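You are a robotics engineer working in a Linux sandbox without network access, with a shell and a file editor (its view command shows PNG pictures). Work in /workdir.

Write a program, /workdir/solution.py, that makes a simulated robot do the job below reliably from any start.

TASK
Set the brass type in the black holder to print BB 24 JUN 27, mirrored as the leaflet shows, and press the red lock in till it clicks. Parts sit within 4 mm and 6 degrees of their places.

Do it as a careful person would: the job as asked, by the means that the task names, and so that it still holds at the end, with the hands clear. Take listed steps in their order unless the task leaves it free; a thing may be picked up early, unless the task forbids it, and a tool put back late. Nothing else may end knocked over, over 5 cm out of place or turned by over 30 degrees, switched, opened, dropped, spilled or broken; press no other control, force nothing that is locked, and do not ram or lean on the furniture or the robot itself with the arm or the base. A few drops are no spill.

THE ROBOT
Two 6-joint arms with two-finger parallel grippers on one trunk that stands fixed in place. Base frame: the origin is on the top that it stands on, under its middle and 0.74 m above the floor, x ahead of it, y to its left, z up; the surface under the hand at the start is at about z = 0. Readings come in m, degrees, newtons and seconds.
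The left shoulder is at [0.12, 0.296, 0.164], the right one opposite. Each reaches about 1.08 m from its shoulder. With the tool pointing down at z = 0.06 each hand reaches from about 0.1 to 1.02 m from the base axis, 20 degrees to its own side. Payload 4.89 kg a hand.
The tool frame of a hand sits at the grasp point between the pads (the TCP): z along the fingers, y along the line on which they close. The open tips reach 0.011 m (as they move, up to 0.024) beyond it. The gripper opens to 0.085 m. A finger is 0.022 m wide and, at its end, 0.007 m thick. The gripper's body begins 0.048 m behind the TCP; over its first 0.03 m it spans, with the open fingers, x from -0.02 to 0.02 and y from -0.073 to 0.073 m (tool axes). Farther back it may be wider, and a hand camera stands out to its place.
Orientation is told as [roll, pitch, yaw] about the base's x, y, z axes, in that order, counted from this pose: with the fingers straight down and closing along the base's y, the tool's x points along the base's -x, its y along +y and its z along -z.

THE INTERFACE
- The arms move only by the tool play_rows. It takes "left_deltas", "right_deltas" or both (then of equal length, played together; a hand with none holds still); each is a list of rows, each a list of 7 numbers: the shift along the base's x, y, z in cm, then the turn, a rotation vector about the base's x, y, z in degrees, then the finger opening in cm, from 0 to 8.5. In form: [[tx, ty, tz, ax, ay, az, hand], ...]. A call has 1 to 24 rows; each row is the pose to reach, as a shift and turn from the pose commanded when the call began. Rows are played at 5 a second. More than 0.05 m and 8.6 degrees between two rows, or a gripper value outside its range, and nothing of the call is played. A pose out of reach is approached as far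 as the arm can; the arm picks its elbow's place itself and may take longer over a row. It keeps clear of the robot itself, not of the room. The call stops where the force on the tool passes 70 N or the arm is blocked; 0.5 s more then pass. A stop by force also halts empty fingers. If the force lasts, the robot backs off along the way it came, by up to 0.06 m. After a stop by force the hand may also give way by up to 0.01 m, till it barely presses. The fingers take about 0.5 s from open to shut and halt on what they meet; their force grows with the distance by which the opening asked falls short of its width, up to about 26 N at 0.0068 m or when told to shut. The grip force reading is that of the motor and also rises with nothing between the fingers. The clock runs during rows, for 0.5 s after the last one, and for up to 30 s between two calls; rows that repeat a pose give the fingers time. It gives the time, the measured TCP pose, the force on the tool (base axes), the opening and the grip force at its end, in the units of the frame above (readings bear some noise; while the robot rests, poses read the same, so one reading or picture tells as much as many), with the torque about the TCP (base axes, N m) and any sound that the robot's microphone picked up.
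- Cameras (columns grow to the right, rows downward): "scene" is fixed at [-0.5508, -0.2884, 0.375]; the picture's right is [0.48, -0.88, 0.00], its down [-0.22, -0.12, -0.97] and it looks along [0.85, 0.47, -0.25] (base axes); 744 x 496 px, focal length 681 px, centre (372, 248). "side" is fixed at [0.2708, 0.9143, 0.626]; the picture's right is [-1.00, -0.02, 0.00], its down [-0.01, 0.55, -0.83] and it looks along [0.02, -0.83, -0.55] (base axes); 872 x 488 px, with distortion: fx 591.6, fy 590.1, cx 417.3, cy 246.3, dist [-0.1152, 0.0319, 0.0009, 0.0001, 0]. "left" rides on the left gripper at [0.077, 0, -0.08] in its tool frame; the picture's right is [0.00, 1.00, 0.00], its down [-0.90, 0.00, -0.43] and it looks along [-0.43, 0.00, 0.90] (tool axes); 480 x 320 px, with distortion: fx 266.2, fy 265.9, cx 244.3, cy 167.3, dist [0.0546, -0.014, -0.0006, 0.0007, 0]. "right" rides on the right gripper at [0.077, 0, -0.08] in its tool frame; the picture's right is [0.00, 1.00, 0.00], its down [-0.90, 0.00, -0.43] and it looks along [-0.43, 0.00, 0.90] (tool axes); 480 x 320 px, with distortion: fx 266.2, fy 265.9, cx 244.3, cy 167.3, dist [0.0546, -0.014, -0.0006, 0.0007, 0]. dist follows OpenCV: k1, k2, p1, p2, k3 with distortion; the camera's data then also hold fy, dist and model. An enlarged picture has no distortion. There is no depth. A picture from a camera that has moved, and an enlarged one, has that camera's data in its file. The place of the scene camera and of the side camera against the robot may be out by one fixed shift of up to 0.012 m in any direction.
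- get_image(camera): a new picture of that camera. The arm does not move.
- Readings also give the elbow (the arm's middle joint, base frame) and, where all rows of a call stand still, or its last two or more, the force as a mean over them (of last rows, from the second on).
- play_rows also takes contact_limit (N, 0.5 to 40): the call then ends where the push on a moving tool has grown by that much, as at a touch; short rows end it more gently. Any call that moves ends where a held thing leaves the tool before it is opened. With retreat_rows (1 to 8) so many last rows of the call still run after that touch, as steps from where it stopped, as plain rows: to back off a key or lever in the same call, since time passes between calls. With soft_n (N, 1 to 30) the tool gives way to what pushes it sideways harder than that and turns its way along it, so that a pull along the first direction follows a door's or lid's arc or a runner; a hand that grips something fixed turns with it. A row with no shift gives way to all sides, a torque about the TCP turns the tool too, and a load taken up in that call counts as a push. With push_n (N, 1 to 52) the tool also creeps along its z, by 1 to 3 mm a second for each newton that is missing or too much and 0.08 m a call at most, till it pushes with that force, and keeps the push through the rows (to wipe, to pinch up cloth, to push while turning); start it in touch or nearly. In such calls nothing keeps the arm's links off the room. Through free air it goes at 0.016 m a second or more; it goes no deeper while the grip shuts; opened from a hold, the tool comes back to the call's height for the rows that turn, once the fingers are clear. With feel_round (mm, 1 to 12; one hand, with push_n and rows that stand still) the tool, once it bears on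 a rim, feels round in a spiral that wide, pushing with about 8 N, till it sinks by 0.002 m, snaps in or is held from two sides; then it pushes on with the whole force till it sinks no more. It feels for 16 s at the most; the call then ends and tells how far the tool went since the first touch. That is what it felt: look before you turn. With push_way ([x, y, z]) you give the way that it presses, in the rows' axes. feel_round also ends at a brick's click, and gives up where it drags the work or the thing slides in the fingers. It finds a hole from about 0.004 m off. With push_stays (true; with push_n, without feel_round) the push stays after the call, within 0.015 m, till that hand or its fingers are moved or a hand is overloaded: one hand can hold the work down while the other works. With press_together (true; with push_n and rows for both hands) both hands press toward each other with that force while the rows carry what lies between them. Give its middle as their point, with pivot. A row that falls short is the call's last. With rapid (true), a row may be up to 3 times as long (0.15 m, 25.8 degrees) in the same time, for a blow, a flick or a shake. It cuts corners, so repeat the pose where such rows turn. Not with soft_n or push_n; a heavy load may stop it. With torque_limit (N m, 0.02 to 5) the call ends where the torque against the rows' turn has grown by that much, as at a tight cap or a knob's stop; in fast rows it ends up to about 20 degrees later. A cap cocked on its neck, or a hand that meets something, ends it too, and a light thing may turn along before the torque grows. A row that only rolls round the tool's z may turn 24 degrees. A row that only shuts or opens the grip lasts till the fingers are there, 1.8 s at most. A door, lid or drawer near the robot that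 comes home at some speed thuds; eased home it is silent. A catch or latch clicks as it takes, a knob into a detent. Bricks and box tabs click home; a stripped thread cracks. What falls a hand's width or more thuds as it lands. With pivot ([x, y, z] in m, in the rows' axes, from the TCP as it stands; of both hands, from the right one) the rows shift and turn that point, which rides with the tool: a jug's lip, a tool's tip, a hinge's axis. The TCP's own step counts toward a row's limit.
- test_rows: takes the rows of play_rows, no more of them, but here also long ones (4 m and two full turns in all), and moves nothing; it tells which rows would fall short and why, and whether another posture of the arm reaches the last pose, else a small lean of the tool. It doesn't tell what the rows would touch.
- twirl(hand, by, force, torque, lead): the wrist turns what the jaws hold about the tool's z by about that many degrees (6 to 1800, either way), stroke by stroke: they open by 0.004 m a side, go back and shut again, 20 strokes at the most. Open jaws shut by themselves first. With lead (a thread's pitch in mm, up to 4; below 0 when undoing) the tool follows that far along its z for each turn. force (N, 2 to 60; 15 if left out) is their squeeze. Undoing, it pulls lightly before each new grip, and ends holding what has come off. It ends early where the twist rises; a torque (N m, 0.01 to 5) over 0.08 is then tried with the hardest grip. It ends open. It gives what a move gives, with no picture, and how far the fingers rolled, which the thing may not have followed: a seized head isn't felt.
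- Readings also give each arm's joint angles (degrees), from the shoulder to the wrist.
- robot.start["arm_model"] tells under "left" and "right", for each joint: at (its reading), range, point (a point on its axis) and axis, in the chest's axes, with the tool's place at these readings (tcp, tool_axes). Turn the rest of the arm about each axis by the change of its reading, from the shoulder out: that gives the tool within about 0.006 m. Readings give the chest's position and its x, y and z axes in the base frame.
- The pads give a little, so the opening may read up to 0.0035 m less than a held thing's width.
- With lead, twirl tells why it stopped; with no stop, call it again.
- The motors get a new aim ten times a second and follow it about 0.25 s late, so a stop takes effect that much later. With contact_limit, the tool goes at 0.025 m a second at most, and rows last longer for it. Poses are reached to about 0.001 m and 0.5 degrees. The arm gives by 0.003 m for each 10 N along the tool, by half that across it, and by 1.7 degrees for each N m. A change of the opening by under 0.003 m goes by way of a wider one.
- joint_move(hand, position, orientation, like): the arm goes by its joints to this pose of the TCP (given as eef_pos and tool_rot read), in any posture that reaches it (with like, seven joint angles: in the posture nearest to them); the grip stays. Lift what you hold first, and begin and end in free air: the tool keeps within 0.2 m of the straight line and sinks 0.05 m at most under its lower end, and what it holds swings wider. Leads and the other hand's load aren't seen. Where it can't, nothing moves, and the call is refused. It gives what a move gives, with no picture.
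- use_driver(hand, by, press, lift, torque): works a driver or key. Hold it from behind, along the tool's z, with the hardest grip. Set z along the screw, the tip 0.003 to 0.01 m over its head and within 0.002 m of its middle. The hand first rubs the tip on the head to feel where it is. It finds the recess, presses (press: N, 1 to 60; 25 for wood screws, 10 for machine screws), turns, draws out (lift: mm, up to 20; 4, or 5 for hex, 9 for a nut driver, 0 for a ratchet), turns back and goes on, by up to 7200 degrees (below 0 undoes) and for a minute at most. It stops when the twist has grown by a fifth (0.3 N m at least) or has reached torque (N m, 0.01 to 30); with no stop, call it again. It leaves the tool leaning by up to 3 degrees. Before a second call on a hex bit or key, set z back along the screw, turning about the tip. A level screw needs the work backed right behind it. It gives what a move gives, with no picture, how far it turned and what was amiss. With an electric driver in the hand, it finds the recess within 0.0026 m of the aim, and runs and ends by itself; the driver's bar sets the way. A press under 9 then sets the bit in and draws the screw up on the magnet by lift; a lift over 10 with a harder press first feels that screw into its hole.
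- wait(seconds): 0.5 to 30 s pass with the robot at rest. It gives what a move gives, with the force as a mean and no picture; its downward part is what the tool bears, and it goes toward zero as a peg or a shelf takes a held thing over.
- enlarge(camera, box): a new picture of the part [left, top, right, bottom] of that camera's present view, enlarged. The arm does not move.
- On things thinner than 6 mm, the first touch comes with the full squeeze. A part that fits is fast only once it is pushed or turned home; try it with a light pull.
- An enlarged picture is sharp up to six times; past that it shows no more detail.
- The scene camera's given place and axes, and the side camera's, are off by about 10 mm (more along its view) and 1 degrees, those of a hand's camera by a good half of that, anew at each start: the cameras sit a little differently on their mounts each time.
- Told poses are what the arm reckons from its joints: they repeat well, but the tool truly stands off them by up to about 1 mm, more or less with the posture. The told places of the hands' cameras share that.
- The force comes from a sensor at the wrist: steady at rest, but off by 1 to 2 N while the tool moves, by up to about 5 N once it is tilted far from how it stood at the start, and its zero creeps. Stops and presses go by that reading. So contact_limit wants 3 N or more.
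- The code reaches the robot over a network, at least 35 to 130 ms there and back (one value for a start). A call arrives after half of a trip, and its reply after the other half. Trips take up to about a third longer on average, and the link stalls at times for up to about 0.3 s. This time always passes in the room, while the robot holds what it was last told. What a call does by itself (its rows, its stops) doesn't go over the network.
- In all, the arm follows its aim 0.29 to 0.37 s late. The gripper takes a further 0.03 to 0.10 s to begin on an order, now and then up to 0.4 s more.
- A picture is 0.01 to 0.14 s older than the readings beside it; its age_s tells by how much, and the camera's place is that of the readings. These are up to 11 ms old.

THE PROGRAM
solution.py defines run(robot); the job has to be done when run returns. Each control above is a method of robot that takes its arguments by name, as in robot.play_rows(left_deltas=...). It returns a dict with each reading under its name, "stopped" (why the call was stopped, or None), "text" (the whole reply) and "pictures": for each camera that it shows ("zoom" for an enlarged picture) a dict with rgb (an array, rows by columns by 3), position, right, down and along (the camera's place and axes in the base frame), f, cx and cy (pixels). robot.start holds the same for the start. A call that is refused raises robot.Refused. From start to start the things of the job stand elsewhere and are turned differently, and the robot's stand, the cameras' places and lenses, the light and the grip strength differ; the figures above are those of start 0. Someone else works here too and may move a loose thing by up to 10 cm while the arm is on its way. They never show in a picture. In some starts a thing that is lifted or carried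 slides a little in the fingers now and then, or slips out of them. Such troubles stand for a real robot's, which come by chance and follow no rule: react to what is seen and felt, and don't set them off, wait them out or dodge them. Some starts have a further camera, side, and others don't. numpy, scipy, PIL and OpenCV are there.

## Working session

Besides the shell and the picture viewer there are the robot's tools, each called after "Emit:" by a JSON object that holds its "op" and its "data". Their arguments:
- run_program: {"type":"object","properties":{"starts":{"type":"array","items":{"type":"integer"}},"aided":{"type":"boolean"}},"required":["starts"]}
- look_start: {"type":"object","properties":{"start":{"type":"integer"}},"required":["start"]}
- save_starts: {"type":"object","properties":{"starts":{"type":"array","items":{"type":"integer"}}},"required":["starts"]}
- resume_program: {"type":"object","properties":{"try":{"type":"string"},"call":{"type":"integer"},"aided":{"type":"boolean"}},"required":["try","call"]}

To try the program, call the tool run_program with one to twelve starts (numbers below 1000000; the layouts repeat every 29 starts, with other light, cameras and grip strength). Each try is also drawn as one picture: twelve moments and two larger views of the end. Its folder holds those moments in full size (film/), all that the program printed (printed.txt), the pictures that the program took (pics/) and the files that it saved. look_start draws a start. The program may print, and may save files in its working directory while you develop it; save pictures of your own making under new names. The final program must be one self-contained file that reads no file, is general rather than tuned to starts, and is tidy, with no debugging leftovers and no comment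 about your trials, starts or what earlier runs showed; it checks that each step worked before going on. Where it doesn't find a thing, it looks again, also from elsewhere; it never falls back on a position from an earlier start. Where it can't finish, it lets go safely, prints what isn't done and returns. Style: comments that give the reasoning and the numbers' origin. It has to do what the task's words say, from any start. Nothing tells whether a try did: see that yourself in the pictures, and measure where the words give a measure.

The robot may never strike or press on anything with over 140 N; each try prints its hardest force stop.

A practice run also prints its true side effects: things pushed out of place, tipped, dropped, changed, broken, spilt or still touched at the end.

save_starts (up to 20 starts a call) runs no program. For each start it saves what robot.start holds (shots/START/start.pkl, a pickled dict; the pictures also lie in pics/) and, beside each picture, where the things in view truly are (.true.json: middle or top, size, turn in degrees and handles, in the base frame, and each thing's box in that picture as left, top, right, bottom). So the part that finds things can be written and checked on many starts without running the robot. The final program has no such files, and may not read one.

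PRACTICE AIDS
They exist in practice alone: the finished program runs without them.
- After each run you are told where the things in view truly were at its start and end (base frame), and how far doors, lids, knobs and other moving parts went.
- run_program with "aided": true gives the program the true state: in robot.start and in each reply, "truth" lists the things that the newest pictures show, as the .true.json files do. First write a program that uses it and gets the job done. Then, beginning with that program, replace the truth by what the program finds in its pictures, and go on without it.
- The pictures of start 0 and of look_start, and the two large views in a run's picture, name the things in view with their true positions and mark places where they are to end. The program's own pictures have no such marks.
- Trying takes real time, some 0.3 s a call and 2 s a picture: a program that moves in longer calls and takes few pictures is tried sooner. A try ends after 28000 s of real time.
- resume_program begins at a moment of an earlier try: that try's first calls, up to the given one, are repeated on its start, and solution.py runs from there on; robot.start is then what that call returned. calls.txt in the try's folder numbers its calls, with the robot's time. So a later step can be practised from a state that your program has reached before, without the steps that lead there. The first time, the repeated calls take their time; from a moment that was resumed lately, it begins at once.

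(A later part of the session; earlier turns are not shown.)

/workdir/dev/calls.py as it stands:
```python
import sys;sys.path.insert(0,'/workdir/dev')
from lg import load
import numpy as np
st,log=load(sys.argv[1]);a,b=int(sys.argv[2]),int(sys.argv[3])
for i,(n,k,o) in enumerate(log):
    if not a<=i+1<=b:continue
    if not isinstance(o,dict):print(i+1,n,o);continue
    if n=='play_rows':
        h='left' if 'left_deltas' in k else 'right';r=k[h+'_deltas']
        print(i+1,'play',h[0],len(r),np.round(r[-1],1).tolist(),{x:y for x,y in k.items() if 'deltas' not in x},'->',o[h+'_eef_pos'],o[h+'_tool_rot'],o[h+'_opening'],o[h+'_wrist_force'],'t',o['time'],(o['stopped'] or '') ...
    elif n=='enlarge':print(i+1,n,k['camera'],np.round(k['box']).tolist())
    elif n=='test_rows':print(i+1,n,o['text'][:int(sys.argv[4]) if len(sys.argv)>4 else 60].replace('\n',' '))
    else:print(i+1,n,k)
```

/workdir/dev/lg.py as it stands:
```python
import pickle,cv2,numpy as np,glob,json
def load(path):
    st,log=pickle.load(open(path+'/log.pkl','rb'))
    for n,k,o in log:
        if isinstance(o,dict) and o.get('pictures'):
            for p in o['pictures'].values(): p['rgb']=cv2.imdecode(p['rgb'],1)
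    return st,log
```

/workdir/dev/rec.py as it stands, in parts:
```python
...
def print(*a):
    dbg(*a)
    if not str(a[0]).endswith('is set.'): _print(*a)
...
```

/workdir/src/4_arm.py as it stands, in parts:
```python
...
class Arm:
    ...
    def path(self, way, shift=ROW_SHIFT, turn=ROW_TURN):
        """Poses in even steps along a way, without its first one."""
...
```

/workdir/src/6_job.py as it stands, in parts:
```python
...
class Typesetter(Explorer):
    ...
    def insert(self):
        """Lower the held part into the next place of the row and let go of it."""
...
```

```bash
cd /workdir; cat runs/023_start0/dev.txt | cut -c1-210
```

```text
[26] calibration views 6
[26] calibrated right 1.0 ([324.11, -0.36, 0.0], [0.0, 0.0, -89.85]) ([0.29, 4.41, -8.8], [0.34, -0.06, 0.49])
[26] leaflet ([595.77, 78.35, 0.0], [-0.0, -0.0, -105.6])
[30]   found JUL ([288.77, -225.43, 16.22], [0.04, -0.07, -87.91])
[31]   found JUN ([158.67, -105.42, 10.41], [-0.46, -0.3, 28.39])
[32]   found 4 ([65.21, 120.29, 15.05], [-0.26, 0.21, 112.03])
[33]   found 2 ([217.5, 81.79, 15.99], [-0.03, -0.11, -106.95])
[36]   lock 0.3 0.98
[36]   found lock ([204.13, 34.57, 18.38], [-0.84, 0.24, 120.89])
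[36]   unread [(False, [465.0, -213.0]), (False, [356.0, -296.0])]
[40]   found JAN ([359.28, -315.61, 16.31], [-0.35, -0.07, -86.89])
[41]   found 2 ([390.62, 55.78, 14.86], [0.1, 0.32, 21.43])
[42]   found BB ([480.02, -217.46, 13.12], [0.0, -0.32, -19.06])
[42]   unread []
[46]   found 3 ([357.83, 267.97, 20.71], [0.23, 0.22, -91.91])
[46]   unread []
[70] calibration views 6
[70] calibrated left 0.97 ([324.59, -0.25, 0.0], [0.0, 0.0, -89.84]) ([-5.5, -2.89, 0.14], [0.32, 0.19, -0.07])
[70] leaflet ([595.72, 78.2, 0.0], [-0.0, -0.0, -105.66])
[74]   found 5 ([289.09, 334.13, 20.5], [0.2, 0.17, -87.75])
[74]   unread []
[78]   found 7 ([440.91, 418.53, 14.7], [0.22, 0.55, -10.92])
[78]   unread []
[81]   unread []
[82] pick 7 left 0 0 0.028 3
[84]   refind 7 0.94 1.0 ([0.72, 0.32, -1.09], [-0.09, 0.11, 0.59])
[87]   refind 7 0.88 1.0 ([0.52, -0.02, -0.54], [-0.07, -0.12, 0.08])
[87]   beside ([0.24, 0.53, -0.78], [-0.18, 0.05, -0.05]) z -0.0
[92]   refind 7 0.83 0.92 ([0.13, 0.65, 0.86], [-0.16, 0.1, 0.29])
[93]   holder 0.93 ([0.31, 0.41, 0.09], [-0.01, 0.0, -0.12]) held ([3.15, 0.65, 24.12], [0.16, 0.1, -0.29])
[95]   over ([2.19, 0.26, -0.11], [-0.06, 0.1, -0.05])
[96]   down ([2.29, 0.56, 2.09], [-0.06, 0.1, -0.05]) [-0.1 -0.3  0.4] True
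[97]   slid ([-0.01, 0.16, 2.09], [-0.06, 0.1, -0.05]) [ 0.4 -0.5 -0.3] False
[100]   refind 7 0.84 0.73 ([-0.22, 0.01, 1.49], [-0.14, -0.08, -0.27])
[100] 7 is set.
[100]   at ([0.09, 0.57, 1.58], [-0.15, -0.07, -0.39]) 95.7
[101] pick 2 left 0 0 0.028 3
[103]   refind 2 0.93 0.98 ([1.71, 0.92, -1.28], [0.1, 0.25, -0.41])
[106]   refind 2 0.88 0.98 ([0.2, -0.1, -0.43], [0.04, -0.11, 0.13])
[106]   beside ([0.34, 0.18, -0.78], [0.19, -0.14, 0.14]) z 0.0
[111]   refind 2 0.85 0.94 ([0.89, 0.77, 0.11], [0.12, 0.31, 0.41])
[112]   holder 0.93 ([0.03, 0.41, -0.19], [-0.01, 0.01, -0.05]) held ([2.27, 0.77, 24.78], [-0.12, 0.31, -0.41])
[114]   over ([2.27, 0.39, 0.18], [0.13, -0.2, -0.11])
[115]   down ([2.42, 0.64, 0.58], [0.03, -0.1, -0.11]) [0.1 0.1 0.3] True
[116]   slid ([0.46, 0.44, 0.68], [0.03, -0.2, -0.01]) [-0.2 -1.2 -0.3] False
[119]   refind 2 0.84 0.69 ([-0.53, 0.35, 2.04], [-0.01, -0.29, -0.29])
[119] 2 is set.
[119]   at ([-0.49, 0.81, 1.86], [-0.02, -0.28, -0.34]) 122.3
[122] pick JUN right 0 0 0.028 3
[124]   refind JUN 0.9 0.93 ([1.01, -0.98, 1.94], [0.32, -0.17, -0.15])
[127]   refind JUN 0.83 0.88 ([-0.02, -0.09, 0.0], [0.1, 0.02, 0.11])
[127]   beside ([-0.1, 0.18, -0.33], [0.1, -0.08, 0.06]) z -0.8
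[132]   refind JUN 0.67 0.93 ([1.44, -0.58, -2.45], [-0.07, 0.6, 0.06])
[133]   holder 0.97 ([-0.03, 0.31, 0.11], [-0.0, -0.01, 0.05]) held ([-1.33, -0.58, 26.98], [0.07, 0.6, -0.06])
[135]   over ([2.24, -0.02, 0.04], [-0.06, -0.09, -0.13])
[136]   down ([2.24, 0.04, -1.06], [-0.16, -0.09, -0.13]) [ 0.3 -0.1  0.4] False
[137]   slid ([0.39, 0.14, -0.76], [-0.17, -0.19, -0.13]) [ 0.4 -1.7  0.6] False
[140]   refind JUN 0.77 0.82 ([-0.63, 0.26, 0.41], [-0.04, 0.67, -0.05])
[140] JUN is set.
[140]   at ([-0.66, 0.55, 0.51], [-0.05, 0.66, 0.0]) 152.7
[143] pick 4 left 0 0 0.028 3
[145]   refind 4 0.9 0.89 ([1.47, -1.52, -1.17], [0.12, -0.47, 0.08])
[148]   refind 4 0.83 0.94 ([-0.96, -0.3, -0.84], [0.01, -0.26, -0.02])
[148]   beside ([0.98, -0.39, -1.34], [-0.05, -0.04, 0.1]) z -0.1
[151] Trying again: 4 slipped out of the fingers.
[152] Trying again: the left arm stopped short: stopped in row 1 (left hand): the held thing left the tool; the commanded pose is now the measured one.
[153] search ['4']
[158]   found 4 ([76.48, 114.27, 13.18], [0.34, -0.16, 113.16])
[158]   unread []
[161]   refind 7 0.94 0.65 ([1.22, -0.89, 2.19], [-0.01, 0.19, 0.59])
[162]   refind 2 0.95 0.66 ([1.18, -0.28, 1.35], [0.06, -0.06, 0.23])
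[163]   refind JUN 0.93 0.74 ([0.24, 0.26, -0.32], [0.38, 0.16, -0.04])
[164] pick 4 left 0 0 0.028 3
[166]   refind 4 0.87 0.91 ([0.38, 0.07, 0.66], [0.12, 0.09, -0.18])
[169]   refind 4 0.85 0.94 ([-0.78, -0.34, -0.94], [-0.0, -0.28, -0.0])
[169]   beside ([0.87, -0.68, -0.77], [0.04, -0.3, -0.02]) z -0.2
[172] Trying again: 4 slipped out of the fingers.
[173] Trying again: the left arm stopped short: stopped in row 1 (left hand): the held thing left the tool; the commanded pose is now the measured one.
[174] search ['4']
[179]   unread [(False, [89.0, 116.0])]
[200]   fallen 4 6 [np.float64(0.27), np.float64(0.89), np.float64(1.02), np.float64(1.6), np.float64(1.66), np.float64(1.69), np.float64(1.8), np.float64(1.82), np.float64(1.86), np.float64(1.94), np.float64(1
[200]   evidence [0.46, 0.84, 0.34, 0.21] 0.84
[200]   fallen 4 ([88.86, 111.92, 8.07], [68.16, -70.0, 68.16]) [-0.03 -1.    0.  ]
[204]   refind 7 0.95 0.65 ([1.32, -0.81, 2.02], [0.0, 0.16, 0.61])
[205]   refind 2 0.95 0.66 ([1.19, -0.27, 1.31], [0.05, -0.12, 0.53])
[206]   refind JUN 0.93 0.74 ([0.18, 0.26, -0.44], [0.4, 0.3, -0.06])
[207] pick 4 left 2 0 0.028 3
[209]   refind 4 0.94 0.75 ([0.37, -0.15, -0.34], [0.51, -0.25, -0.02])
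[212]   refind 4 0.94 0.94 ([-0.32, -0.44, 0.41], [0.12, -0.4, -0.0])
[212]   beside ([0.37, -0.66, -0.78], [0.08, -0.45, 0.1]) z -0.0
[216] aside ([240.0, 0.0, 8.0], [69.28, -69.28, 69.28]) 3
[217] Trying again: 4 slipped out of the fingers.
[218] search ['4']
[223]   unread [(False, [99.0, 117.0])]
[244]   fallen 4 6 [np.float64(0.28), np.float64(0.89), np.float64(1.01), np.float64(1.47), np.float64(1.56), np.float64(1.61), np.float64(1.65), np.float64(1.67), np.float64(1.74), np.float64(1.74), np.float64
[244]   evidence [0.47, 0.84, 0.36, 0.2] 0.84
[244]   fallen 4 ([96.77, 111.71, 8.1], [68.0, -70.1, 68.0]) [-0.03 -1.    0.  ]
[248]   refind 7 0.95 0.65 ([1.36, -0.87, 2.02], [0.0, 0.18, 0.56])
[249]   refind 2 0.95 0.65 ([1.26, -0.25, 1.35], [0.11, -0.16, 0.36])
[250]   refind JUN 0.94 0.75 ([0.3, 0.19, -0.14], [0.36, 0.23, 0.05])
[251] pick 4 left 2 0 0.028 3
[253]   refind 4 0.94 0.74 ([0.37, -0.04, -0.19], [0.4, -0.24, -0.03])
[256]   refind 4 0.94 1.0 ([-0.29, -0.35, 0.24], [0.08, -0.25, 0.04])
[256]   beside ([0.2, -0.86, -0.93], [0.3, 0.01, 0.24]) z 0.1
[259] Trying again: 4 slipped out of the fingers.
[260] Trying again: the left arm stopped short: stopped in row 1 (left hand): the held thing left the tool; the commanded pose is now the measured one.
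[261] search ['4']
[266]   unread [(False, [21.0, 110.0])]
[285]   fallen 4 4 [np.float64(0.33), np.float64(0.33), np.float64(0.82), np.float64(0.83), np.float64(0.91), np.float64(0.91), np.float64(1.19), np.float64(1.23), np.float64(1.75), np.float64(1.98), np.float64
[285]   evidence [0.0, 0.0, 0.34, 0.2, 0.0, 0.0, 0.35, 0.2] 0.35
[285]   fallen 4 ([19.5, 110.43, 8.05], [85.21, -57.38, 85.21]) [ 0.38 -0.93  0.  ]
[288]   refind 7 0.95 0.65 ([1.55, -0.66, 2.08], [0.01, 0.21, 0.56])
[289]   refind 2 0.93 0.67 ([1.45, -0.2, 1.47], [0.05, -0.1, 0.55])
[290]   refind JUN 0.94 0.73 ([0.49, 0.32, -0.26], [0.35, 0.3, 0.01])
[291] pick 4 left 2 0 0.028 3
[293]   refind 4 0.93 0.84 ([0.89, 0.06, -0.06], [0.02, -0.44, -0.03])
[296]   refind 4 0.93 1.0 ([-0.72, -0.19, 0.28], [0.14, -0.45, 0.04])
[296]   beside ([0.32, -0.21, -1.39], [0.12, -0.28, 0.25]) z 0.0
[300] aside ([240.0, 0.0, 8.0], [90.73, -52.38, 90.73]) 3
[303]   stands ([0.41, 0.15, 0.4], [-0.2, -0.1, 0.0]) [ 0.4 -0.1  0.7]
[306] pick 4 left 1 45 0.028 3
[308]   refind 4 0.91 0.71 ([1.03, 0.32, 0.19], [-0.33, -0.36, 0.03])
[311]   refind 4 0.89 0.6 ([-0.25, -0.18, -0.11], [0.31, -0.7, -0.02])
[311]   beside ([0.25, -0.17, 0.24], [-0.36, -0.56, 0.28]) z 0.5
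[314] aside ([240.0, -20.0, 13.0], [0.0, 0.0, 120.0]) 3
[315] Trying again: 4 slipped out of the fingers.
[316] search ['4']
[321]   unread [(False, [255.0, -77.0])]
[352]   fallen 4 7 [np.float64(0.39), np.float64(0.39), np.float64(0.91), np.float64(0.94), np.float64(1.16), np.float64(1.4), np.float64(1.54), np.float64(1.56), np.float64(1.65), np.float64(1.72), np.float64(
[352]   evidence [0.52, 0.88, 0.27, 0.31, 0.31, 0.27, 0.88, 0.52] 0.88
[352]   fallen 4 ([255.89, -81.76, 7.95], [-24.28, -87.6, -24.28]) [-0.86  0.51  0.  ]
[355]   refind 7 0.95 0.66 ([1.37, -0.64, 1.96], [-0.06, 0.23, 0.57])
[356]   refind 2 0.94 0.66 ([1.29, -0.06, 1.31], [0.04, -0.15, 0.56])
[357]   refind JUN 0.94 0.75 ([0.31, 0.49, -0.51], [0.41, 0.27, -0.07])
[358] pick 4 left 2 30 0.028 3
[360]   refind 4 0.82 0.95 ([0.03, -0.22, 0.68], [0.02, 0.6, -0.03])
[363]   refind 4 0.81 0.95 ([0.25, 0.25, -0.17], [0.09, -0.39, 0.05])
[363]   beside ([-0.18, -0.38, 0.22], [0.05, 0.68, -0.06]) z 0.2
[366] aside ([240.0, -20.0, 8.0], [-23.51, -87.75, -23.51]) 3
[369]   stands ([0.53, 0.37, -0.09], [-0.15, 0.2, 0.09]) [-0.6 -0.6  0.6]
[372] pick 4 left 1 45 0.028 3
[374]   refind 4 0.8 0.97 ([-0.52, -0.04, -0.27], [0.14, 0.41, -0.08])
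[377]   refind 4 0.8 0.86 ([0.74, -0.16, -0.45], [-0.02, -0.95, -0.05])
[377]   beside ([0.56, 0.33, -0.02], [-0.17, 0.94, -0.16]) z 0.1
[380] aside ([240.0, 0.0, 13.0], [0.0, 0.0, 0.0]) 3
[383]   stands ([-0.07, -0.13, -0.16], [-0.0, 0.1, 0.1]) [0.5 1.2 0.6]
[386] pick 4 left 0 0 0.028 3
[388]   refind 4 0.94 0.97 ([-0.52, -1.09, 0.78], [0.11, 0.67, 0.27])
[391]   refind 4 0.85 0.96 ([0.25, 0.06, -0.75], [-0.01, -0.0, 0.04])
[391]   beside ([0.11, -0.25, -0.61], [0.2, -0.17, -0.08]) z -0.1
[396]   refind 4 0.85 0.87 ([0.11, 0.67, 0.32], [0.14, 0.11, 0.37])
[397]   holder 0.89 ([-0.22, 0.32, -0.05], [-0.02, -0.01, -0.1]) held ([3.18, 0.67, 24.49], [-0.14, 0.11, -0.37])
[399]   over ([1.59, -0.31, 0.35], [-0.24, -0.07, 0.01])
[400]   down ([1.99, 0.03, 0.75], [-0.14, -0.07, 0.01]) [0.5 0.3 0.4] True
[401]   slid ([0.69, 0.19, 0.35], [-0.24, -0.07, 0.01]) [-0.2 -0.4  0.4] False
[404]   refind 4 0.87 0.59 ([-2.12, 0.29, 5.76], [0.01, 0.26, 0.57])
[405] pick 4 left 0 0 0.028 3
[407]   refind 4 0.83 0.58 ([0.24, -0.02, -0.54], [-0.03, -0.04, -0.37])
[410]   refind 4 0.81 0.41 ([-1.12, 0.34, -0.41], [0.03, -0.03, 0.02])
[410] Trying again: 4 is no longer where it was seen.
[411] search ['4']
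[416]   found 4 ([324.91, -4.16, 31.48], [0.06, 0.04, -89.98])
[416]   unread []
[419]   refind 7 0.94 0.65 ([1.32, -0.95, 2.36], [-0.04, 0.21, 0.48])
[420]   refind 2 0.95 0.66 ([1.21, -0.38, 1.62], [0.06, -0.13, 0.49])
[421]   refind JUN 0.92 0.74 ([0.14, 0.14, -0.21], [0.35, 0.35, 0.0])
[421] 4 is set.
[421]   at ([0.02, 0.31, 2.48], [0.01, 0.06, -0.13]) 517.9
[422] pick 2 left 0 0 0.028 3
[424]   refind 2 0.86 0.99 ([-2.27, 0.86, -2.25], [-0.2, 0.2, -0.11])
[427]   refind 2 0.82 1.0 ([0.31, 0.27, -0.68], [0.06, 0.15, 0.26])
[427]   beside ([0.25, 0.31, -0.26], [0.22, -0.26, 0.5]) z 0.0
[432]   refind 2 0.86 0.91 ([-0.26, 0.9, 0.76], [0.03, 0.35, 0.44])
[433]   holder 0.89 ([0.32, 0.35, -0.46], [-0.01, -0.02, -0.03]) held ([3.42, 0.9, 23.8], [-0.03, 0.35, -0.44])
[435]   over ([2.16, 0.21, 0.14], [0.24, 0.07, -0.08])
[436]   down ([1.86, 0.21, 1.14], [0.24, 0.07, -0.08]) [ 0.6 -0.2  0.7] True
[437]   slid ([0.06, 0.18, 1.14], [0.14, 0.07, -0.08]) [-0.2 -0.8  0.7] False
[440]   refind 2 0.86 0.7 ([-0.8, -0.01, 2.62], [-0.08, -0.27, -0.21])
[440] 2 is set.
[440]   at ([-0.49, 0.34, 2.17], [-0.08, -0.28, -0.24]) 542.7
[443] pick BB right 0 0 0.028 3
[445]   refind BB 0.91 1.0 ([-0.09, 0.01, -0.02], [0.03, -0.08, 0.11])
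[448]   refind BB 0.86 0.92 ([0.24, 0.0, -0.39], [0.0, -0.03, 0.02])
[448]   beside ([0.27, -0.12, 0.22], [0.08, 0.22, 0.07]) z -0.4
[453]   refind BB 0.7 0.93 ([0.73, -0.54, -2.03], [-0.1, 0.48, 0.2])
[454]   holder 0.97 ([-0.0, 0.14, -0.53], [0.01, 0.01, -0.03]) held ([-1.0, -0.54, 26.11], [0.1, 0.48, -0.2])
[456]   over ([1.73, -0.02, 0.02], [-0.01, 0.08, 0.29])
[457]   down ([1.93, -0.12, 0.32], [-0.01, 0.08, 0.29]) [ 0.  -0.2 -1.8] True
[458]   slid ([0.93, 0.18, 0.22], [-0.01, 0.08, 0.29]) [ 0.1 -0.3 -0.7] False
[461]   refind BB 0.79 0.82 ([0.03, 0.34, 1.45], [0.01, 0.3, 0.25])
[461] BB is set.
[461]   at ([0.03, 0.45, 0.92], [0.02, 0.31, 0.22]) 572.3
[465]   refind 7 0.93 0.72 ([1.0, -0.72, 0.93], [-0.13, 0.23, 0.44])
[466]   refind 2 0.92 0.68 ([1.11, -0.27, 0.61], [-0.06, -0.16, 0.35])
[467]   refind JUN 0.93 0.78 ([0.11, 0.15, -0.95], [0.39, 0.81, 0.24])
[468]   refind 4 0.92 0.7 ([0.75, -0.56, 1.24], [-0.13, 0.27, -1.36])
[469]   refind 2 0.91 0.68 ([0.88, -0.65, 0.96], [-0.15, -0.01, -1.02])
[470]   refind BB 0.93 0.76 ([0.92, -0.34, 0.55], [0.18, 0.01, 0.19])
[471] pick lock right 0 0 0.028 3
[473]   refind lock 0.9 0.99 ([-0.76, -0.57, -1.38], [0.06, 0.13, 0.13])
[476]   refind lock 0.9 0.95 ([0.14, -0.03, -0.46], [-0.04, 0.06, -0.14])
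[476]   beside ([-0.15, -0.42, -0.28], [-0.05, -0.1, -0.02]) z -0.6
[480] Trying again: lock slipped out of the fingers.
[481] search ['lock']
[486]   lock 0.69 0.97
[486]   found lock ([242.46, -1.58, 19.02], [-0.18, -0.29, 50.84])
[486]   unread []
[489]   refind 7 0.94 0.72 ([0.92, -0.85, 1.13], [-0.04, 0.11, 0.36])
[490]   refind 2 0.91 0.67 ([0.9, -0.35, 0.43], [-0.08, -0.1, 0.25])
[491]   refind JUN 0.92 0.81 ([-0.13, 0.06, -1.22], [0.36, 1.15, 0.14])
[492]   refind 4 0.91 0.71 ([0.6, -0.55, 0.91], [-0.13, 0.32, -1.29])
[493]   refind 2 0.93 0.69 ([0.75, -0.87, 1.08], [-0.2, -0.12, -0.81])
[494]   refind BB 0.92 0.77 ([0.76, -0.49, 0.56], [0.15, 0.07, 0.18])
[497]   refind 7 0.94 0.73 ([0.99, -0.85, 1.06], [-0.15, 0.15, 0.42])
[498]   refind 2 0.91 0.69 ([1.01, -0.38, 0.51], [-0.04, -0.16, 0.49])
[499]   refind JUN 0.92 0.83 ([-0.11, 0.1, -1.33], [0.4, 1.11, 0.15])
[500]   refind 4 0.91 0.72 ([0.63, -0.54, 0.96], [-0.13, 0.29, -1.28])
[501]   refind 2 0.93 0.63 ([0.75, -0.85, 1.06], [-0.17, -0.1, -0.89])
[502]   refind BB 0.91 0.77 ([0.77, -0.45, 0.52], [0.15, 0.06, 0.18])
[503] pick lock right 0 0 0.028 3
[505]   refind lock 0.9 1.0 ([0.28, -0.05, -2.25], [0.26, 0.75, 0.45])
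[508]   refind lock 0.9 1.0 ([0.14, -0.12, -0.36], [0.14, 0.53, -0.14])
[508]   beside ([1.07, 0.55, -0.01], [0.23, -0.8, -0.44]) z -0.8
[514]   refind lock 0.89 0.9 ([2.43, -0.22, -0.96], [-0.03, 0.85, 0.47])
[515]   holder 0.98 ([0.02, 0.29, -0.08], [-0.01, -0.0, 0.05]) held ([-1.17, -0.22, 29.19], [0.03, 0.85, -0.47])
[517]   over ([0.54, -0.5, 0.39], [0.08, 0.35, 0.18])
[518]   down ([0.2, 0.1, 0.4], [0.08, 0.25, 0.28]) [ 0.5 -1.   1.1] True
[521] ['heard: snap']
[523] Trying again: the right arm stopped short: None.
[528]   refind 7 0.94 0.72 ([0.85, -0.77, 1.15], [-0.18, 0.22, 0.52])
[529]   refind 2 0.94 0.69 ([0.95, -0.23, 0.67], [-0.01, -0.17, 0.48])
[530]   refind JUN 0.91 0.76 ([-0.04, 0.2, -0.98], [0.43, 0.93, 0.25])
[531]   refind 4 0.92 0.77 ([0.02, -0.43, 1.15], [-0.11, 0.26, 0.07])
[532]   refind 2 0.92 0.68 ([0.14, -0.81, 1.29], [-0.2, -0.1, 0.37])
[533]   refind BB 0.9 0.77 ([0.2, -0.35, 0.63], [0.11, -0.01, 1.54])
[533] check True 6
```

View /workdir/runs/023_start0/film.png

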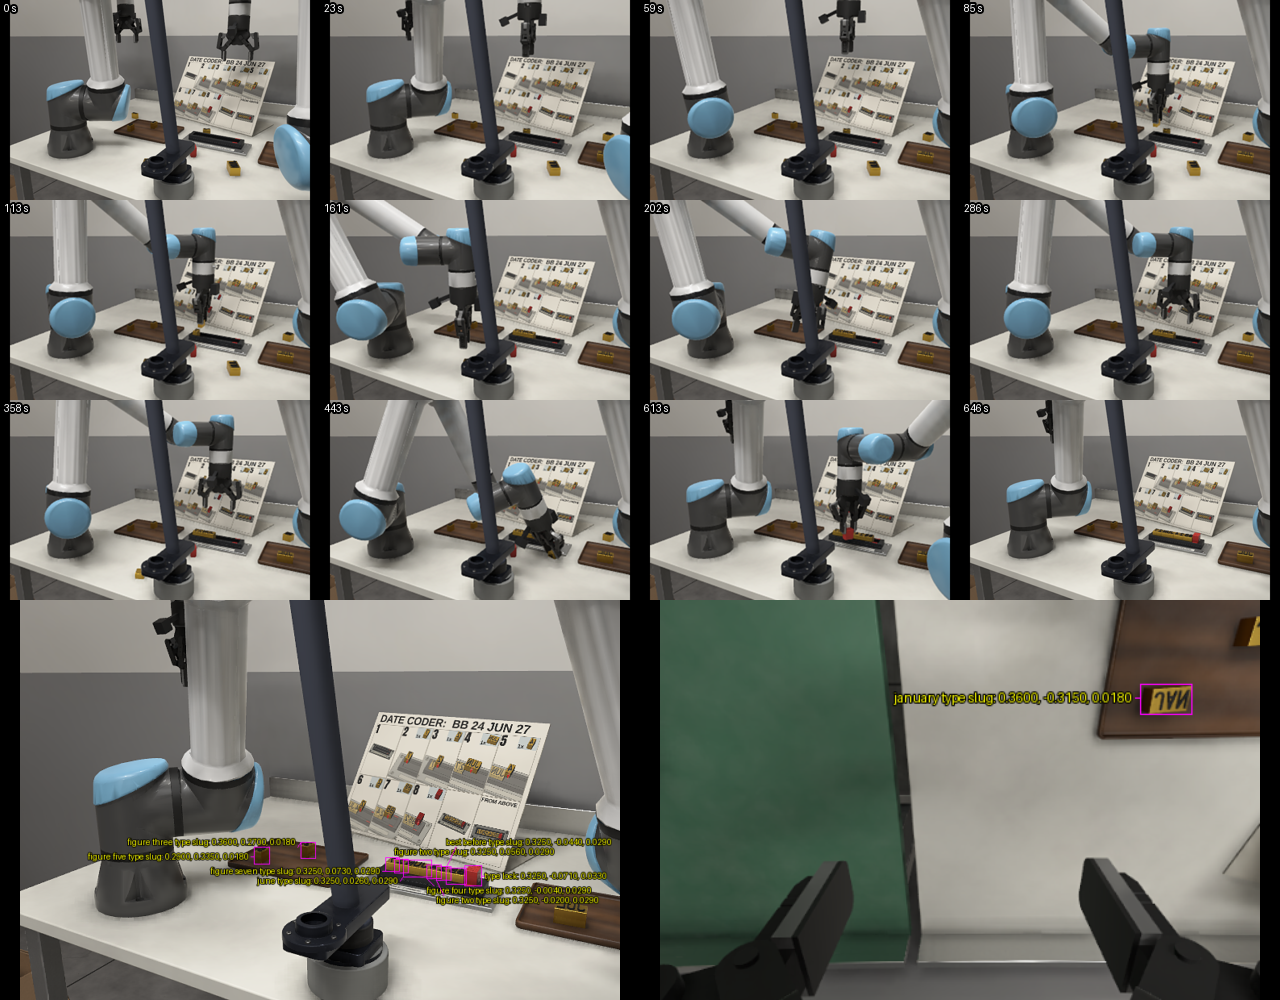

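```bash
cd /workdir; for r in "147 153" "170 174" "213 218" "257 261" "312 316" "477 481" "517 526"; do python3 dev/calls.py runs/023_start0 $r | cut -c1-260; echo; done; python3 - <<'E'
import sys;sys.path.insert(0,'dev')
from lg import load
st,log=load('runs/023_start0')
for i in (150,151,152,217,523):print(i,log[i-1][2]['text'],'\n')
E
```

```text
147 play l 15 [-0.0, 0.0, -5.7, -0.0, 0.0, 0.0, 3.7] {'contact_limit': 4.0} -> [0.0648, 0.1253, 0.0386] [-0.1, 0.4, -68.0] 0.0364 [0.2, -0.1, 0.4] t 166.1  
148 enlarge left [178.0, 181.0, 344.0, 292.0]
149 play l 2 [0.1, -0.1, -0.1, 0.2, 0.1, -0.0, 3.7] {'contact_limit': 4.0} -> [0.0654, 0.1244, 0.0376] [-0.1, 0.4, -68.0] 0.0364 [0.3, -0.2, 0.2] t 167.4  
150 play l 4 [0.0, 0.0, 0.0, -0.0, 0.0, -0.0, 0.0] {} -> [0.0654, 0.1245, 0.0375] [-0.1, 0.4, -68.0] 0.028 [-0.1, 0.0, 0.2] t 169.1  
151 play l 3 [0.0, 0.0, 5.8, 0.0, 0.0, 0.0, 0.0] {} -> [0.0651, 0.1248, 0.095] [-0.1, 0.3, -68.0] 0.0 [0.3, 0.0, -0.7] t 170.5  
152 play l 1 [0.0, 0.0, 0.0, 0.0, 0.0, -0.0, 0.0] {} -> [0.0651, 0.1248, 0.0948] [-0.1, 0.4, -68.0] 0.0 [0.1, 0.2, -0.7] t 171.2 stopped in row 1 (left hand): the held thing left the tool; the comman 
153 play l 1 [0.0, 0.0, 0.0, 0.0, -0.0, 0.0, 0.0] {} -> [0.0651, 0.1248, 0.0948] [-0.1, 0.4, -68.0] 0.0 [0.3, 0.2, -0.9] t 172.1  

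170 play l 2 [0.1, -0.1, -0.1, 0.3, 0.1, -0.0, 3.7] {'contact_limit': 4.0} -> [0.0753, 0.1168, 0.037] [-0.2, 0.2, -67.0] 0.0368 [0.6, -0.1, 0.3] t 188.4  
171 play l 4 [0.0, 0.0, 0.0, -0.0, -0.0, 0.0, 0.0] {} -> [0.0754, 0.1166, 0.0371] [-0.3, 0.6, -67.0] 0.028 [0.1, 0.1, 0.3] t 190.2  
172 play l 3 [0.0, 0.0, 5.8, 0.0, 0.0, 0.0, 0.0] {} -> [0.075, 0.1172, 0.0946] [-0.3, 0.6, -67.0] 0.0 [0.2, -0.1, -0.4] t 191.5  
173 play l 1 [0.0, 0.0, 0.0, -0.0, -0.0, 0.0, 0.0] {} -> [0.075, 0.1171, 0.0945] [-0.3, 0.7, -67.0] 0.0 [0.0, -0.2, -0.2] t 192.2 stopped in row 1 (left hand): the held thing left the tool; the comman 
174 play l 1 [0.0, 0.0, 0.1, -0.0, -0.0, -0.0, 0.0] {} -> [0.075, 0.1171, 0.0945] [-0.3, 0.7, -67.0] 0.0 [0.1, -0.2, -0.3] t 193.2  

213 play l 1 [0.0, -0.1, -0.0, 0.4, -0.0, 0.1, 3.7] {'contact_limit': 4.0} -> [0.0898, 0.1116, 0.0281] [0.1, 0.9, -91.0] 0.0368 [-0.1, 0.2, -0.1] t 251.5  
214 play l 4 [0.0, 0.0, 0.0, -0.0, -0.0, 0.0, 0.0] {} -> [0.0898, 0.1117, 0.0282] [0.1, 0.9, -91.0] 0.028 [0.2, 0.3, 0.2] t 253.2  
215 play l 3 [0.0, 0.0, 6.8, 0.0, -0.0, -0.0, 0.0] {} -> [0.0897, 0.1114, 0.0961] [0.1, 0.9, -91.0] 0.0276 [0.1, 0.4, -1.0] t 254.6  
216 test_rows every row is in reach
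217 play l 8 [15.0, -11.2, -0.0, -0.7, 0.0, 0.9, 0.0] {} -> [0.0973, 0.1059, 0.0951] [0.1, 0.9, -91.1] 0.0 [0.0, 0.1, -0.5] t 255.8 stopped in row 3 (left hand): the held thing left the tool; the comman 
218 play l 1 [0.0, 0.0, 0.0, -0.0, -0.0, 0.0, 0.0] {} -> [0.0962, 0.1069, 0.0952] [0.1, 0.9, -91.1] 0.0 [0.3, -0.3, -0.1] t 256.7  

257 play l 1 [0.0, -0.0, -0.0, 0.2, -0.1, 0.1, 3.7] {'contact_limit': 4.0} -> [0.0969, 0.112, 0.0275] [0.2, 0.7, -91.5] 0.0368 [0.0, 0.0, 0.2] t 313.8  
258 play l 4 [0.0, 0.0, 0.0, 0.0, 0.0, -0.0, 0.0] {} -> [0.0969, 0.112, 0.0277] [0.2, 0.7, -91.5] 0.028 [0.4, 0.0, 0.5] t 315.5  
259 play l 3 [0.0, 0.0, 6.8, 0.0, 0.0, 0.0, 0.0] {} -> [0.097, 0.1118, 0.0952] [0.2, 0.6, -91.5] 0.0 [0.4, 0.0, -0.5] t 316.8  
260 play l 1 [0.0, 0.0, 0.0, -0.0, -0.0, 0.0, 0.0] {} -> [0.097, 0.1118, 0.0951] [0.2, 0.7, -91.5] 0.0 [0.3, 0.1, -0.8] t 317.6 stopped in row 1 (left hand): the held thing left the tool; the comman 
261 play l 1 [0.0, 0.0, 0.0, 0.0, 0.0, 0.0, 0.0] {} -> [0.097, 0.1118, 0.0951] [0.2, 0.7, -91.5] 0.0 [0.1, -0.3, -0.6] t 318.6  

312 play l 4 [0.0, 0.0, 0.0, 0.0, 0.0, -0.0, 0.0] {} -> [0.2484, -0.0153, 0.0286] [0.0, 45.5, -60.4] 0.028 [-0.6, 0.2, 0.2] t 392.1  
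313 play l 3 [0.0, 0.0, 6.6, 0.0, 0.0, -0.0, 0.0] {} -> [0.2482, -0.0151, 0.0945] [0.1, 45.4, -60.4] 0.028 [0.0, 0.5, -1.5] t 393.4  
314 test_rows every row is in reach
315 play l 13 [-1.8, 1.3, 0.0, -78.4, -44.9, 0.3, 0.0] {} -> [0.2298, -0.0029, 0.095] [0.0, -42.8, -60.1] 0.0 [0.3, 0.1, -1.3] t 397.1 stopped in row 13 (left hand): the held thing left the tool; the comma 
316 play l 1 [0.0, 0.0, 0.0, 0.0, 0.0, 0.0, 0.0] {} -> [0.2295, -0.0027, 0.0951] [0.0, -42.5, -60.1] 0.0 [0.2, 0.5, -0.7] t 398.1  

477 play r 4 [0.0, 0.0, 0.0, 0.0, -0.0, -0.0, 0.0] {} -> [0.2042, 0.0362, 0.045] [-0.1, 0.8, 120.9] 0.028 [0.4, -0.4, 1.0] t 588.6  
478 play r 2 [0.0, 0.0, 5.0, 0.0, -0.0, 0.0, 0.0] {} -> [0.2042, 0.0358, 0.0946] [-0.1, 0.9, 120.9] 0.028 [-0.2, 0.0, -0.5] t 589.7  
479 test_rows every row is in reach
480 play r 20 [8.5, -7.6, 0.0, 0.6, -0.5, -148.4, 0.0] {} -> [0.2635, -0.0173, 0.0952] [0.1, 0.6, 16.8] 0.0 [0.4, -0.5, -0.1] t 593.6 stopped in row 17 (right hand): the held thing left the tool; the comm 
481 play r 1 [0.0, 0.0, 0.0, -0.0, 0.0, -0.0, 0.0] {} -> [0.2633, -0.017, 0.0952] [0.1, 0.6, 17.2] 0.0 [0.4, -0.1, 0.0] t 594.5  

517 play r 5 [-0.0, 0.0, -2.0, -0.0, 0.0, -0.0, 0.0] {'contact_limit': 4.0} -> [0.3243, -0.0696, 0.0755] [0.1, -0.5, -90.1] 0.028 [0.0, -0.1, 0.6] t 620.6  
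518 play r 13 [0.0, 0.0, -1.5, -0.0, 0.0, -0.0, 0.0] {'contact_limit': 4.0} -> [0.3249, -0.0692, 0.0625] [0.1, -0.6, -90.0] 0.028 [0.5, -1.0, 1.1] t 623.8 stopped in row 13 (right hand): the force on the tool changed by as mu 
519 play r 5 [0.0, 0.0, -0.4, -0.0, 0.0, 0.0, 0.0] {'contact_limit': 10} -> [0.325, -0.0694, 0.0625] [0.1, -0.6, -90.1] 0.028 [0.2, -0.3, 1.4] t 625.7 stopped in row 5 (right hand): the force on the tool changed by as muc 
520 play r 8 [0.0, 0.0, -0.8, 0.0, -0.0, 0.0, 0.0] {'contact_limit': 20} -> [0.3251, -0.0694, 0.0623] [0.1, -0.3, -90.0] 0.028 [0.1, -0.9, 1.8] t 628.2 stopped in row 8 (right hand): the force on the tool changed by as muc 
521 play r 13 [0.0, 0.0, -1.2, 0.0, -0.0, 0.0, 0.0] {'contact_limit': 30} -> [0.3252, -0.0693, 0.059] [0.0, -1.1, -89.8] 0.028 [-2.9, -6.8, 25.5] t 631.5  ['heard: snap']
522 play r 4 [0.0, 0.0, 0.0, 0.0, 0.0, 0.0, 3.6] {} -> [0.3251, -0.0697, 0.0588] [0.0, -0.9, -89.9] 0.036 [0.3, -0.9, 0.5] t 633.7  
523 play r 2 [0.0, 0.0, 3.6, 0.0, 0.0, 0.0, 3.6] {} -> [0.3243, -0.069, 0.0863] [0.0, -0.9, -90.4] 0.036 [-0.4, -0.4, 0.1] t 634.8  
524 play r 1 [0.0, 0.0, 0.9, -0.0, 0.0, -0.0, 3.6] {} -> [0.3249, -0.0689, 0.0949] [0.0, -0.9, -90.4] 0.036 [0.1, 0.0, 0.2] t 635.8  
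525 play r 4 [0.0, 0.0, 0.0, -0.0, 0.0, -0.0, 8.5] {} -> [0.325, -0.069, 0.0949] [0.0, -0.9, -90.4] 0.0853 [-0.2, -0.3, 0.2] t 637.7  
526 test_rows every row is in reach

150 time: 169.1
left_eef_pos: [0.0654, 0.1245, 0.0375]
left_tool_rot: [-0.1, 0.4, -68.0]
left_wrist_force: [-0.1, 0.0, 0.2]
left_mean force: [0.19, 0.05, 0.26]
left_ft_torque: [0.03, 0.01, 0.01]
left_opening: 0.028
left_gripper_force: 25.9
left_joint angles: [61.9, -11.9, 0.0, 151.8, 139.4, 89.9, -6.1]
left_elbow: [0.0119, 0.4941, 0.58]
right_eef_pos: [0.38, -0.5599, 0.3597]
right_tool_rot: [0.0, 0.2, 0.2]
right_wrist_force: [0.3, -0.4, 0.1]
right_mean force: [0.19, -0.34, 0.19]
right_ft_torque: [0.04, 0.04, -0.02]
right_opening: 0.0364
right_gripper_force: 0.0
right_joint angles: [-46.1, -23.0, 0.0, 106.1, 83.0, 90.1, -46.3]
right_elbow: [-0.0499, -0.2948, 0.555]
left joints allow a turn about the tool's z of: [170.0, -180.0]
chest position: [-0.0, -0.0002, 0.1641]
chest axes: [[1.0, 0.0, 0.0], [0.0, 1.0, 0.0], [0.0, 0.0, 1.0]] 

151 time: 170.5
left_eef_pos: [0.0651, 0.1248, 0.095]
left_tool_rot: [-0.1, 0.3, -68.0]
left_wrist_force: [0.3, 0.0, -0.7]
left_ft_torque: [0.0, 0.07, -0.02]
left_opening: 0.0
left_gripper_force: 19.4
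left_joint angles: [61.9, -22.1, 0.0, 146.3, 123.9, 89.9, -6.1]
left_elbow: [-0.0209, 0.5581, 0.5579]
right_eef_pos: [0.38, -0.5599, 0.3597]
right_tool_rot: [0.0, 0.2, 0.2]
right_wrist_force: [0.5, -0.1, 0.4]
right_ft_torque: [-0.02, 0.07, -0.02]
right_opening: 0.0364
right_gripper_force: 0.0
right_joint angles: [-46.1, -23.0, 0.0, 106.1, 83.0, 90.1, -46.3]
right_elbow: [-0.0499, -0.2948, 0.555]
left joints allow a turn about the tool's z of: [170.0, -180.0]
chest position: [-0.0, -0.0002, 0.1641]
chest axes: [[1.0, 0.0, 0.0], [0.0, 1.0, 0.0], [0.0, 0.0, 1.0]] 

152 time: 171.2
left_eef_pos: [0.0651, 0.1248, 0.0948]
left_tool_rot: [-0.1, 0.4, -68.0]
left_wrist_force: [0.1, 0.2, -0.7]
left_mean force: [0.33, 0.01, -0.69]
left_ft_torque: [-0.03, 0.02, -0.01]
left_opening: 0.0
left_gripper_force: 19.0
left_joint angles: [62.0, -22.0, 0.0, 146.2, 123.8, 89.9, -6.1]
left_elbow: [-0.0211, 0.5568, 0.558]
right_eef_pos: [0.38, -0.5599, 0.3597]
right_tool_rot: [0.0, 0.2, 0.2]
right_wrist_force: [0.0, -0.2, 0.3]
right_mean force: [0.42, -0.2, 0.18]
right_ft_torque: [0.0, -0.01, -0.03]
right_opening: 0.0364
right_gripper_force: 0.0
right_joint angles: [-46.1, -23.0, 0.0, 106.1, 83.0, 90.1, -46.3]
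right_elbow: [-0.0499, -0.2948, 0.555]
left joints allow a turn about the tool's z of: [170.0, -180.0]
chest position: [-0.0, -0.0002, 0.1641]
chest axes: [[1.0, 0.0, 0.0], [0.0, 1.0, 0.0], [0.0, 0.0, 1.0]]
stopped in row 1 (left hand): the held thing left the tool; the commanded pose is now the measured one 

217 time: 255.8
left_eef_pos: [0.0973, 0.1059, 0.0951]
left_tool_rot: [0.1, 0.9, -91.1]
left_wrist_force: [0.0, 0.1, -0.5]
left_ft_torque: [0.0, 0.02, 0.0]
left_opening: 0.0
left_gripper_force: 21.1
left_joint angles: [58.6, -17.3, 0.0, 143.5, 125.5, 90.6, -32.4]
left_elbow: [-0.0112, 0.5239, 0.57]
right_eef_pos: [0.38, -0.5602, 0.3597]
right_tool_rot: [0.0, 0.2, 0.1]
right_wrist_force: [0.3, -0.1, 0.4]
right_ft_torque: [0.01, 0.06, 0.02]
right_opening: 0.0364
right_gripper_force: 0.0
right_joint angles: [-46.1, -23.0, 0.0, 106.1, 83.0, 90.1, -46.3]
right_elbow: [-0.05, -0.2959, 0.5552]
left joints allow a turn about the tool's z of: [140.0, -200.0]
chest position: [0.0001, -0.0003, 0.1641]
chest axes: [[1.0, -0.0001, 0.0], [0.0001, 1.0, 0.0], [0.0, 0.0, 1.0]]
stopped in row 3 (left hand): the held thing left the tool; the commanded pose is now the measured one 

523 time: 634.8
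left_eef_pos: [0.3803, 0.5601, 0.36]
left_tool_rot: [-0.1, 0.0, -0.1]
left_wrist_force: [0.3, 0.3, 0.1]
left_ft_torque: [-0.05, 0.05, 0.01]
left_opening: 0.0364
left_gripper_force: 0.1
left_joint angles: [-46.2, -23.0, 0.0, 106.1, 83.0, 90.0, -46.3]
left_elbow: [-0.05, 0.2951, 0.555]
right_eef_pos: [0.3243, -0.069, 0.0863]
right_tool_rot: [0.0, -0.9, -90.4]
right_wrist_force: [-0.4, -0.4, 0.1]
right_ft_torque: [0.03, -0.05, -0.02]
right_opening: 0.036
right_gripper_force: 0.1
right_joint angles: [35.7, 3.7, 0.0, 127.6, 130.8, 90.7, 126.1]
right_elbow: [0.078, -0.3978, 0.5881]
right joints allow a turn about the tool's z of: [50.0, -300.0]
chest position: [-0.0, -0.0002, 0.1641]
chest axes: [[1.0, 0.0, 0.0], [0.0, 1.0, 0.0], [0.0, 0.0, 1.0]] 
```

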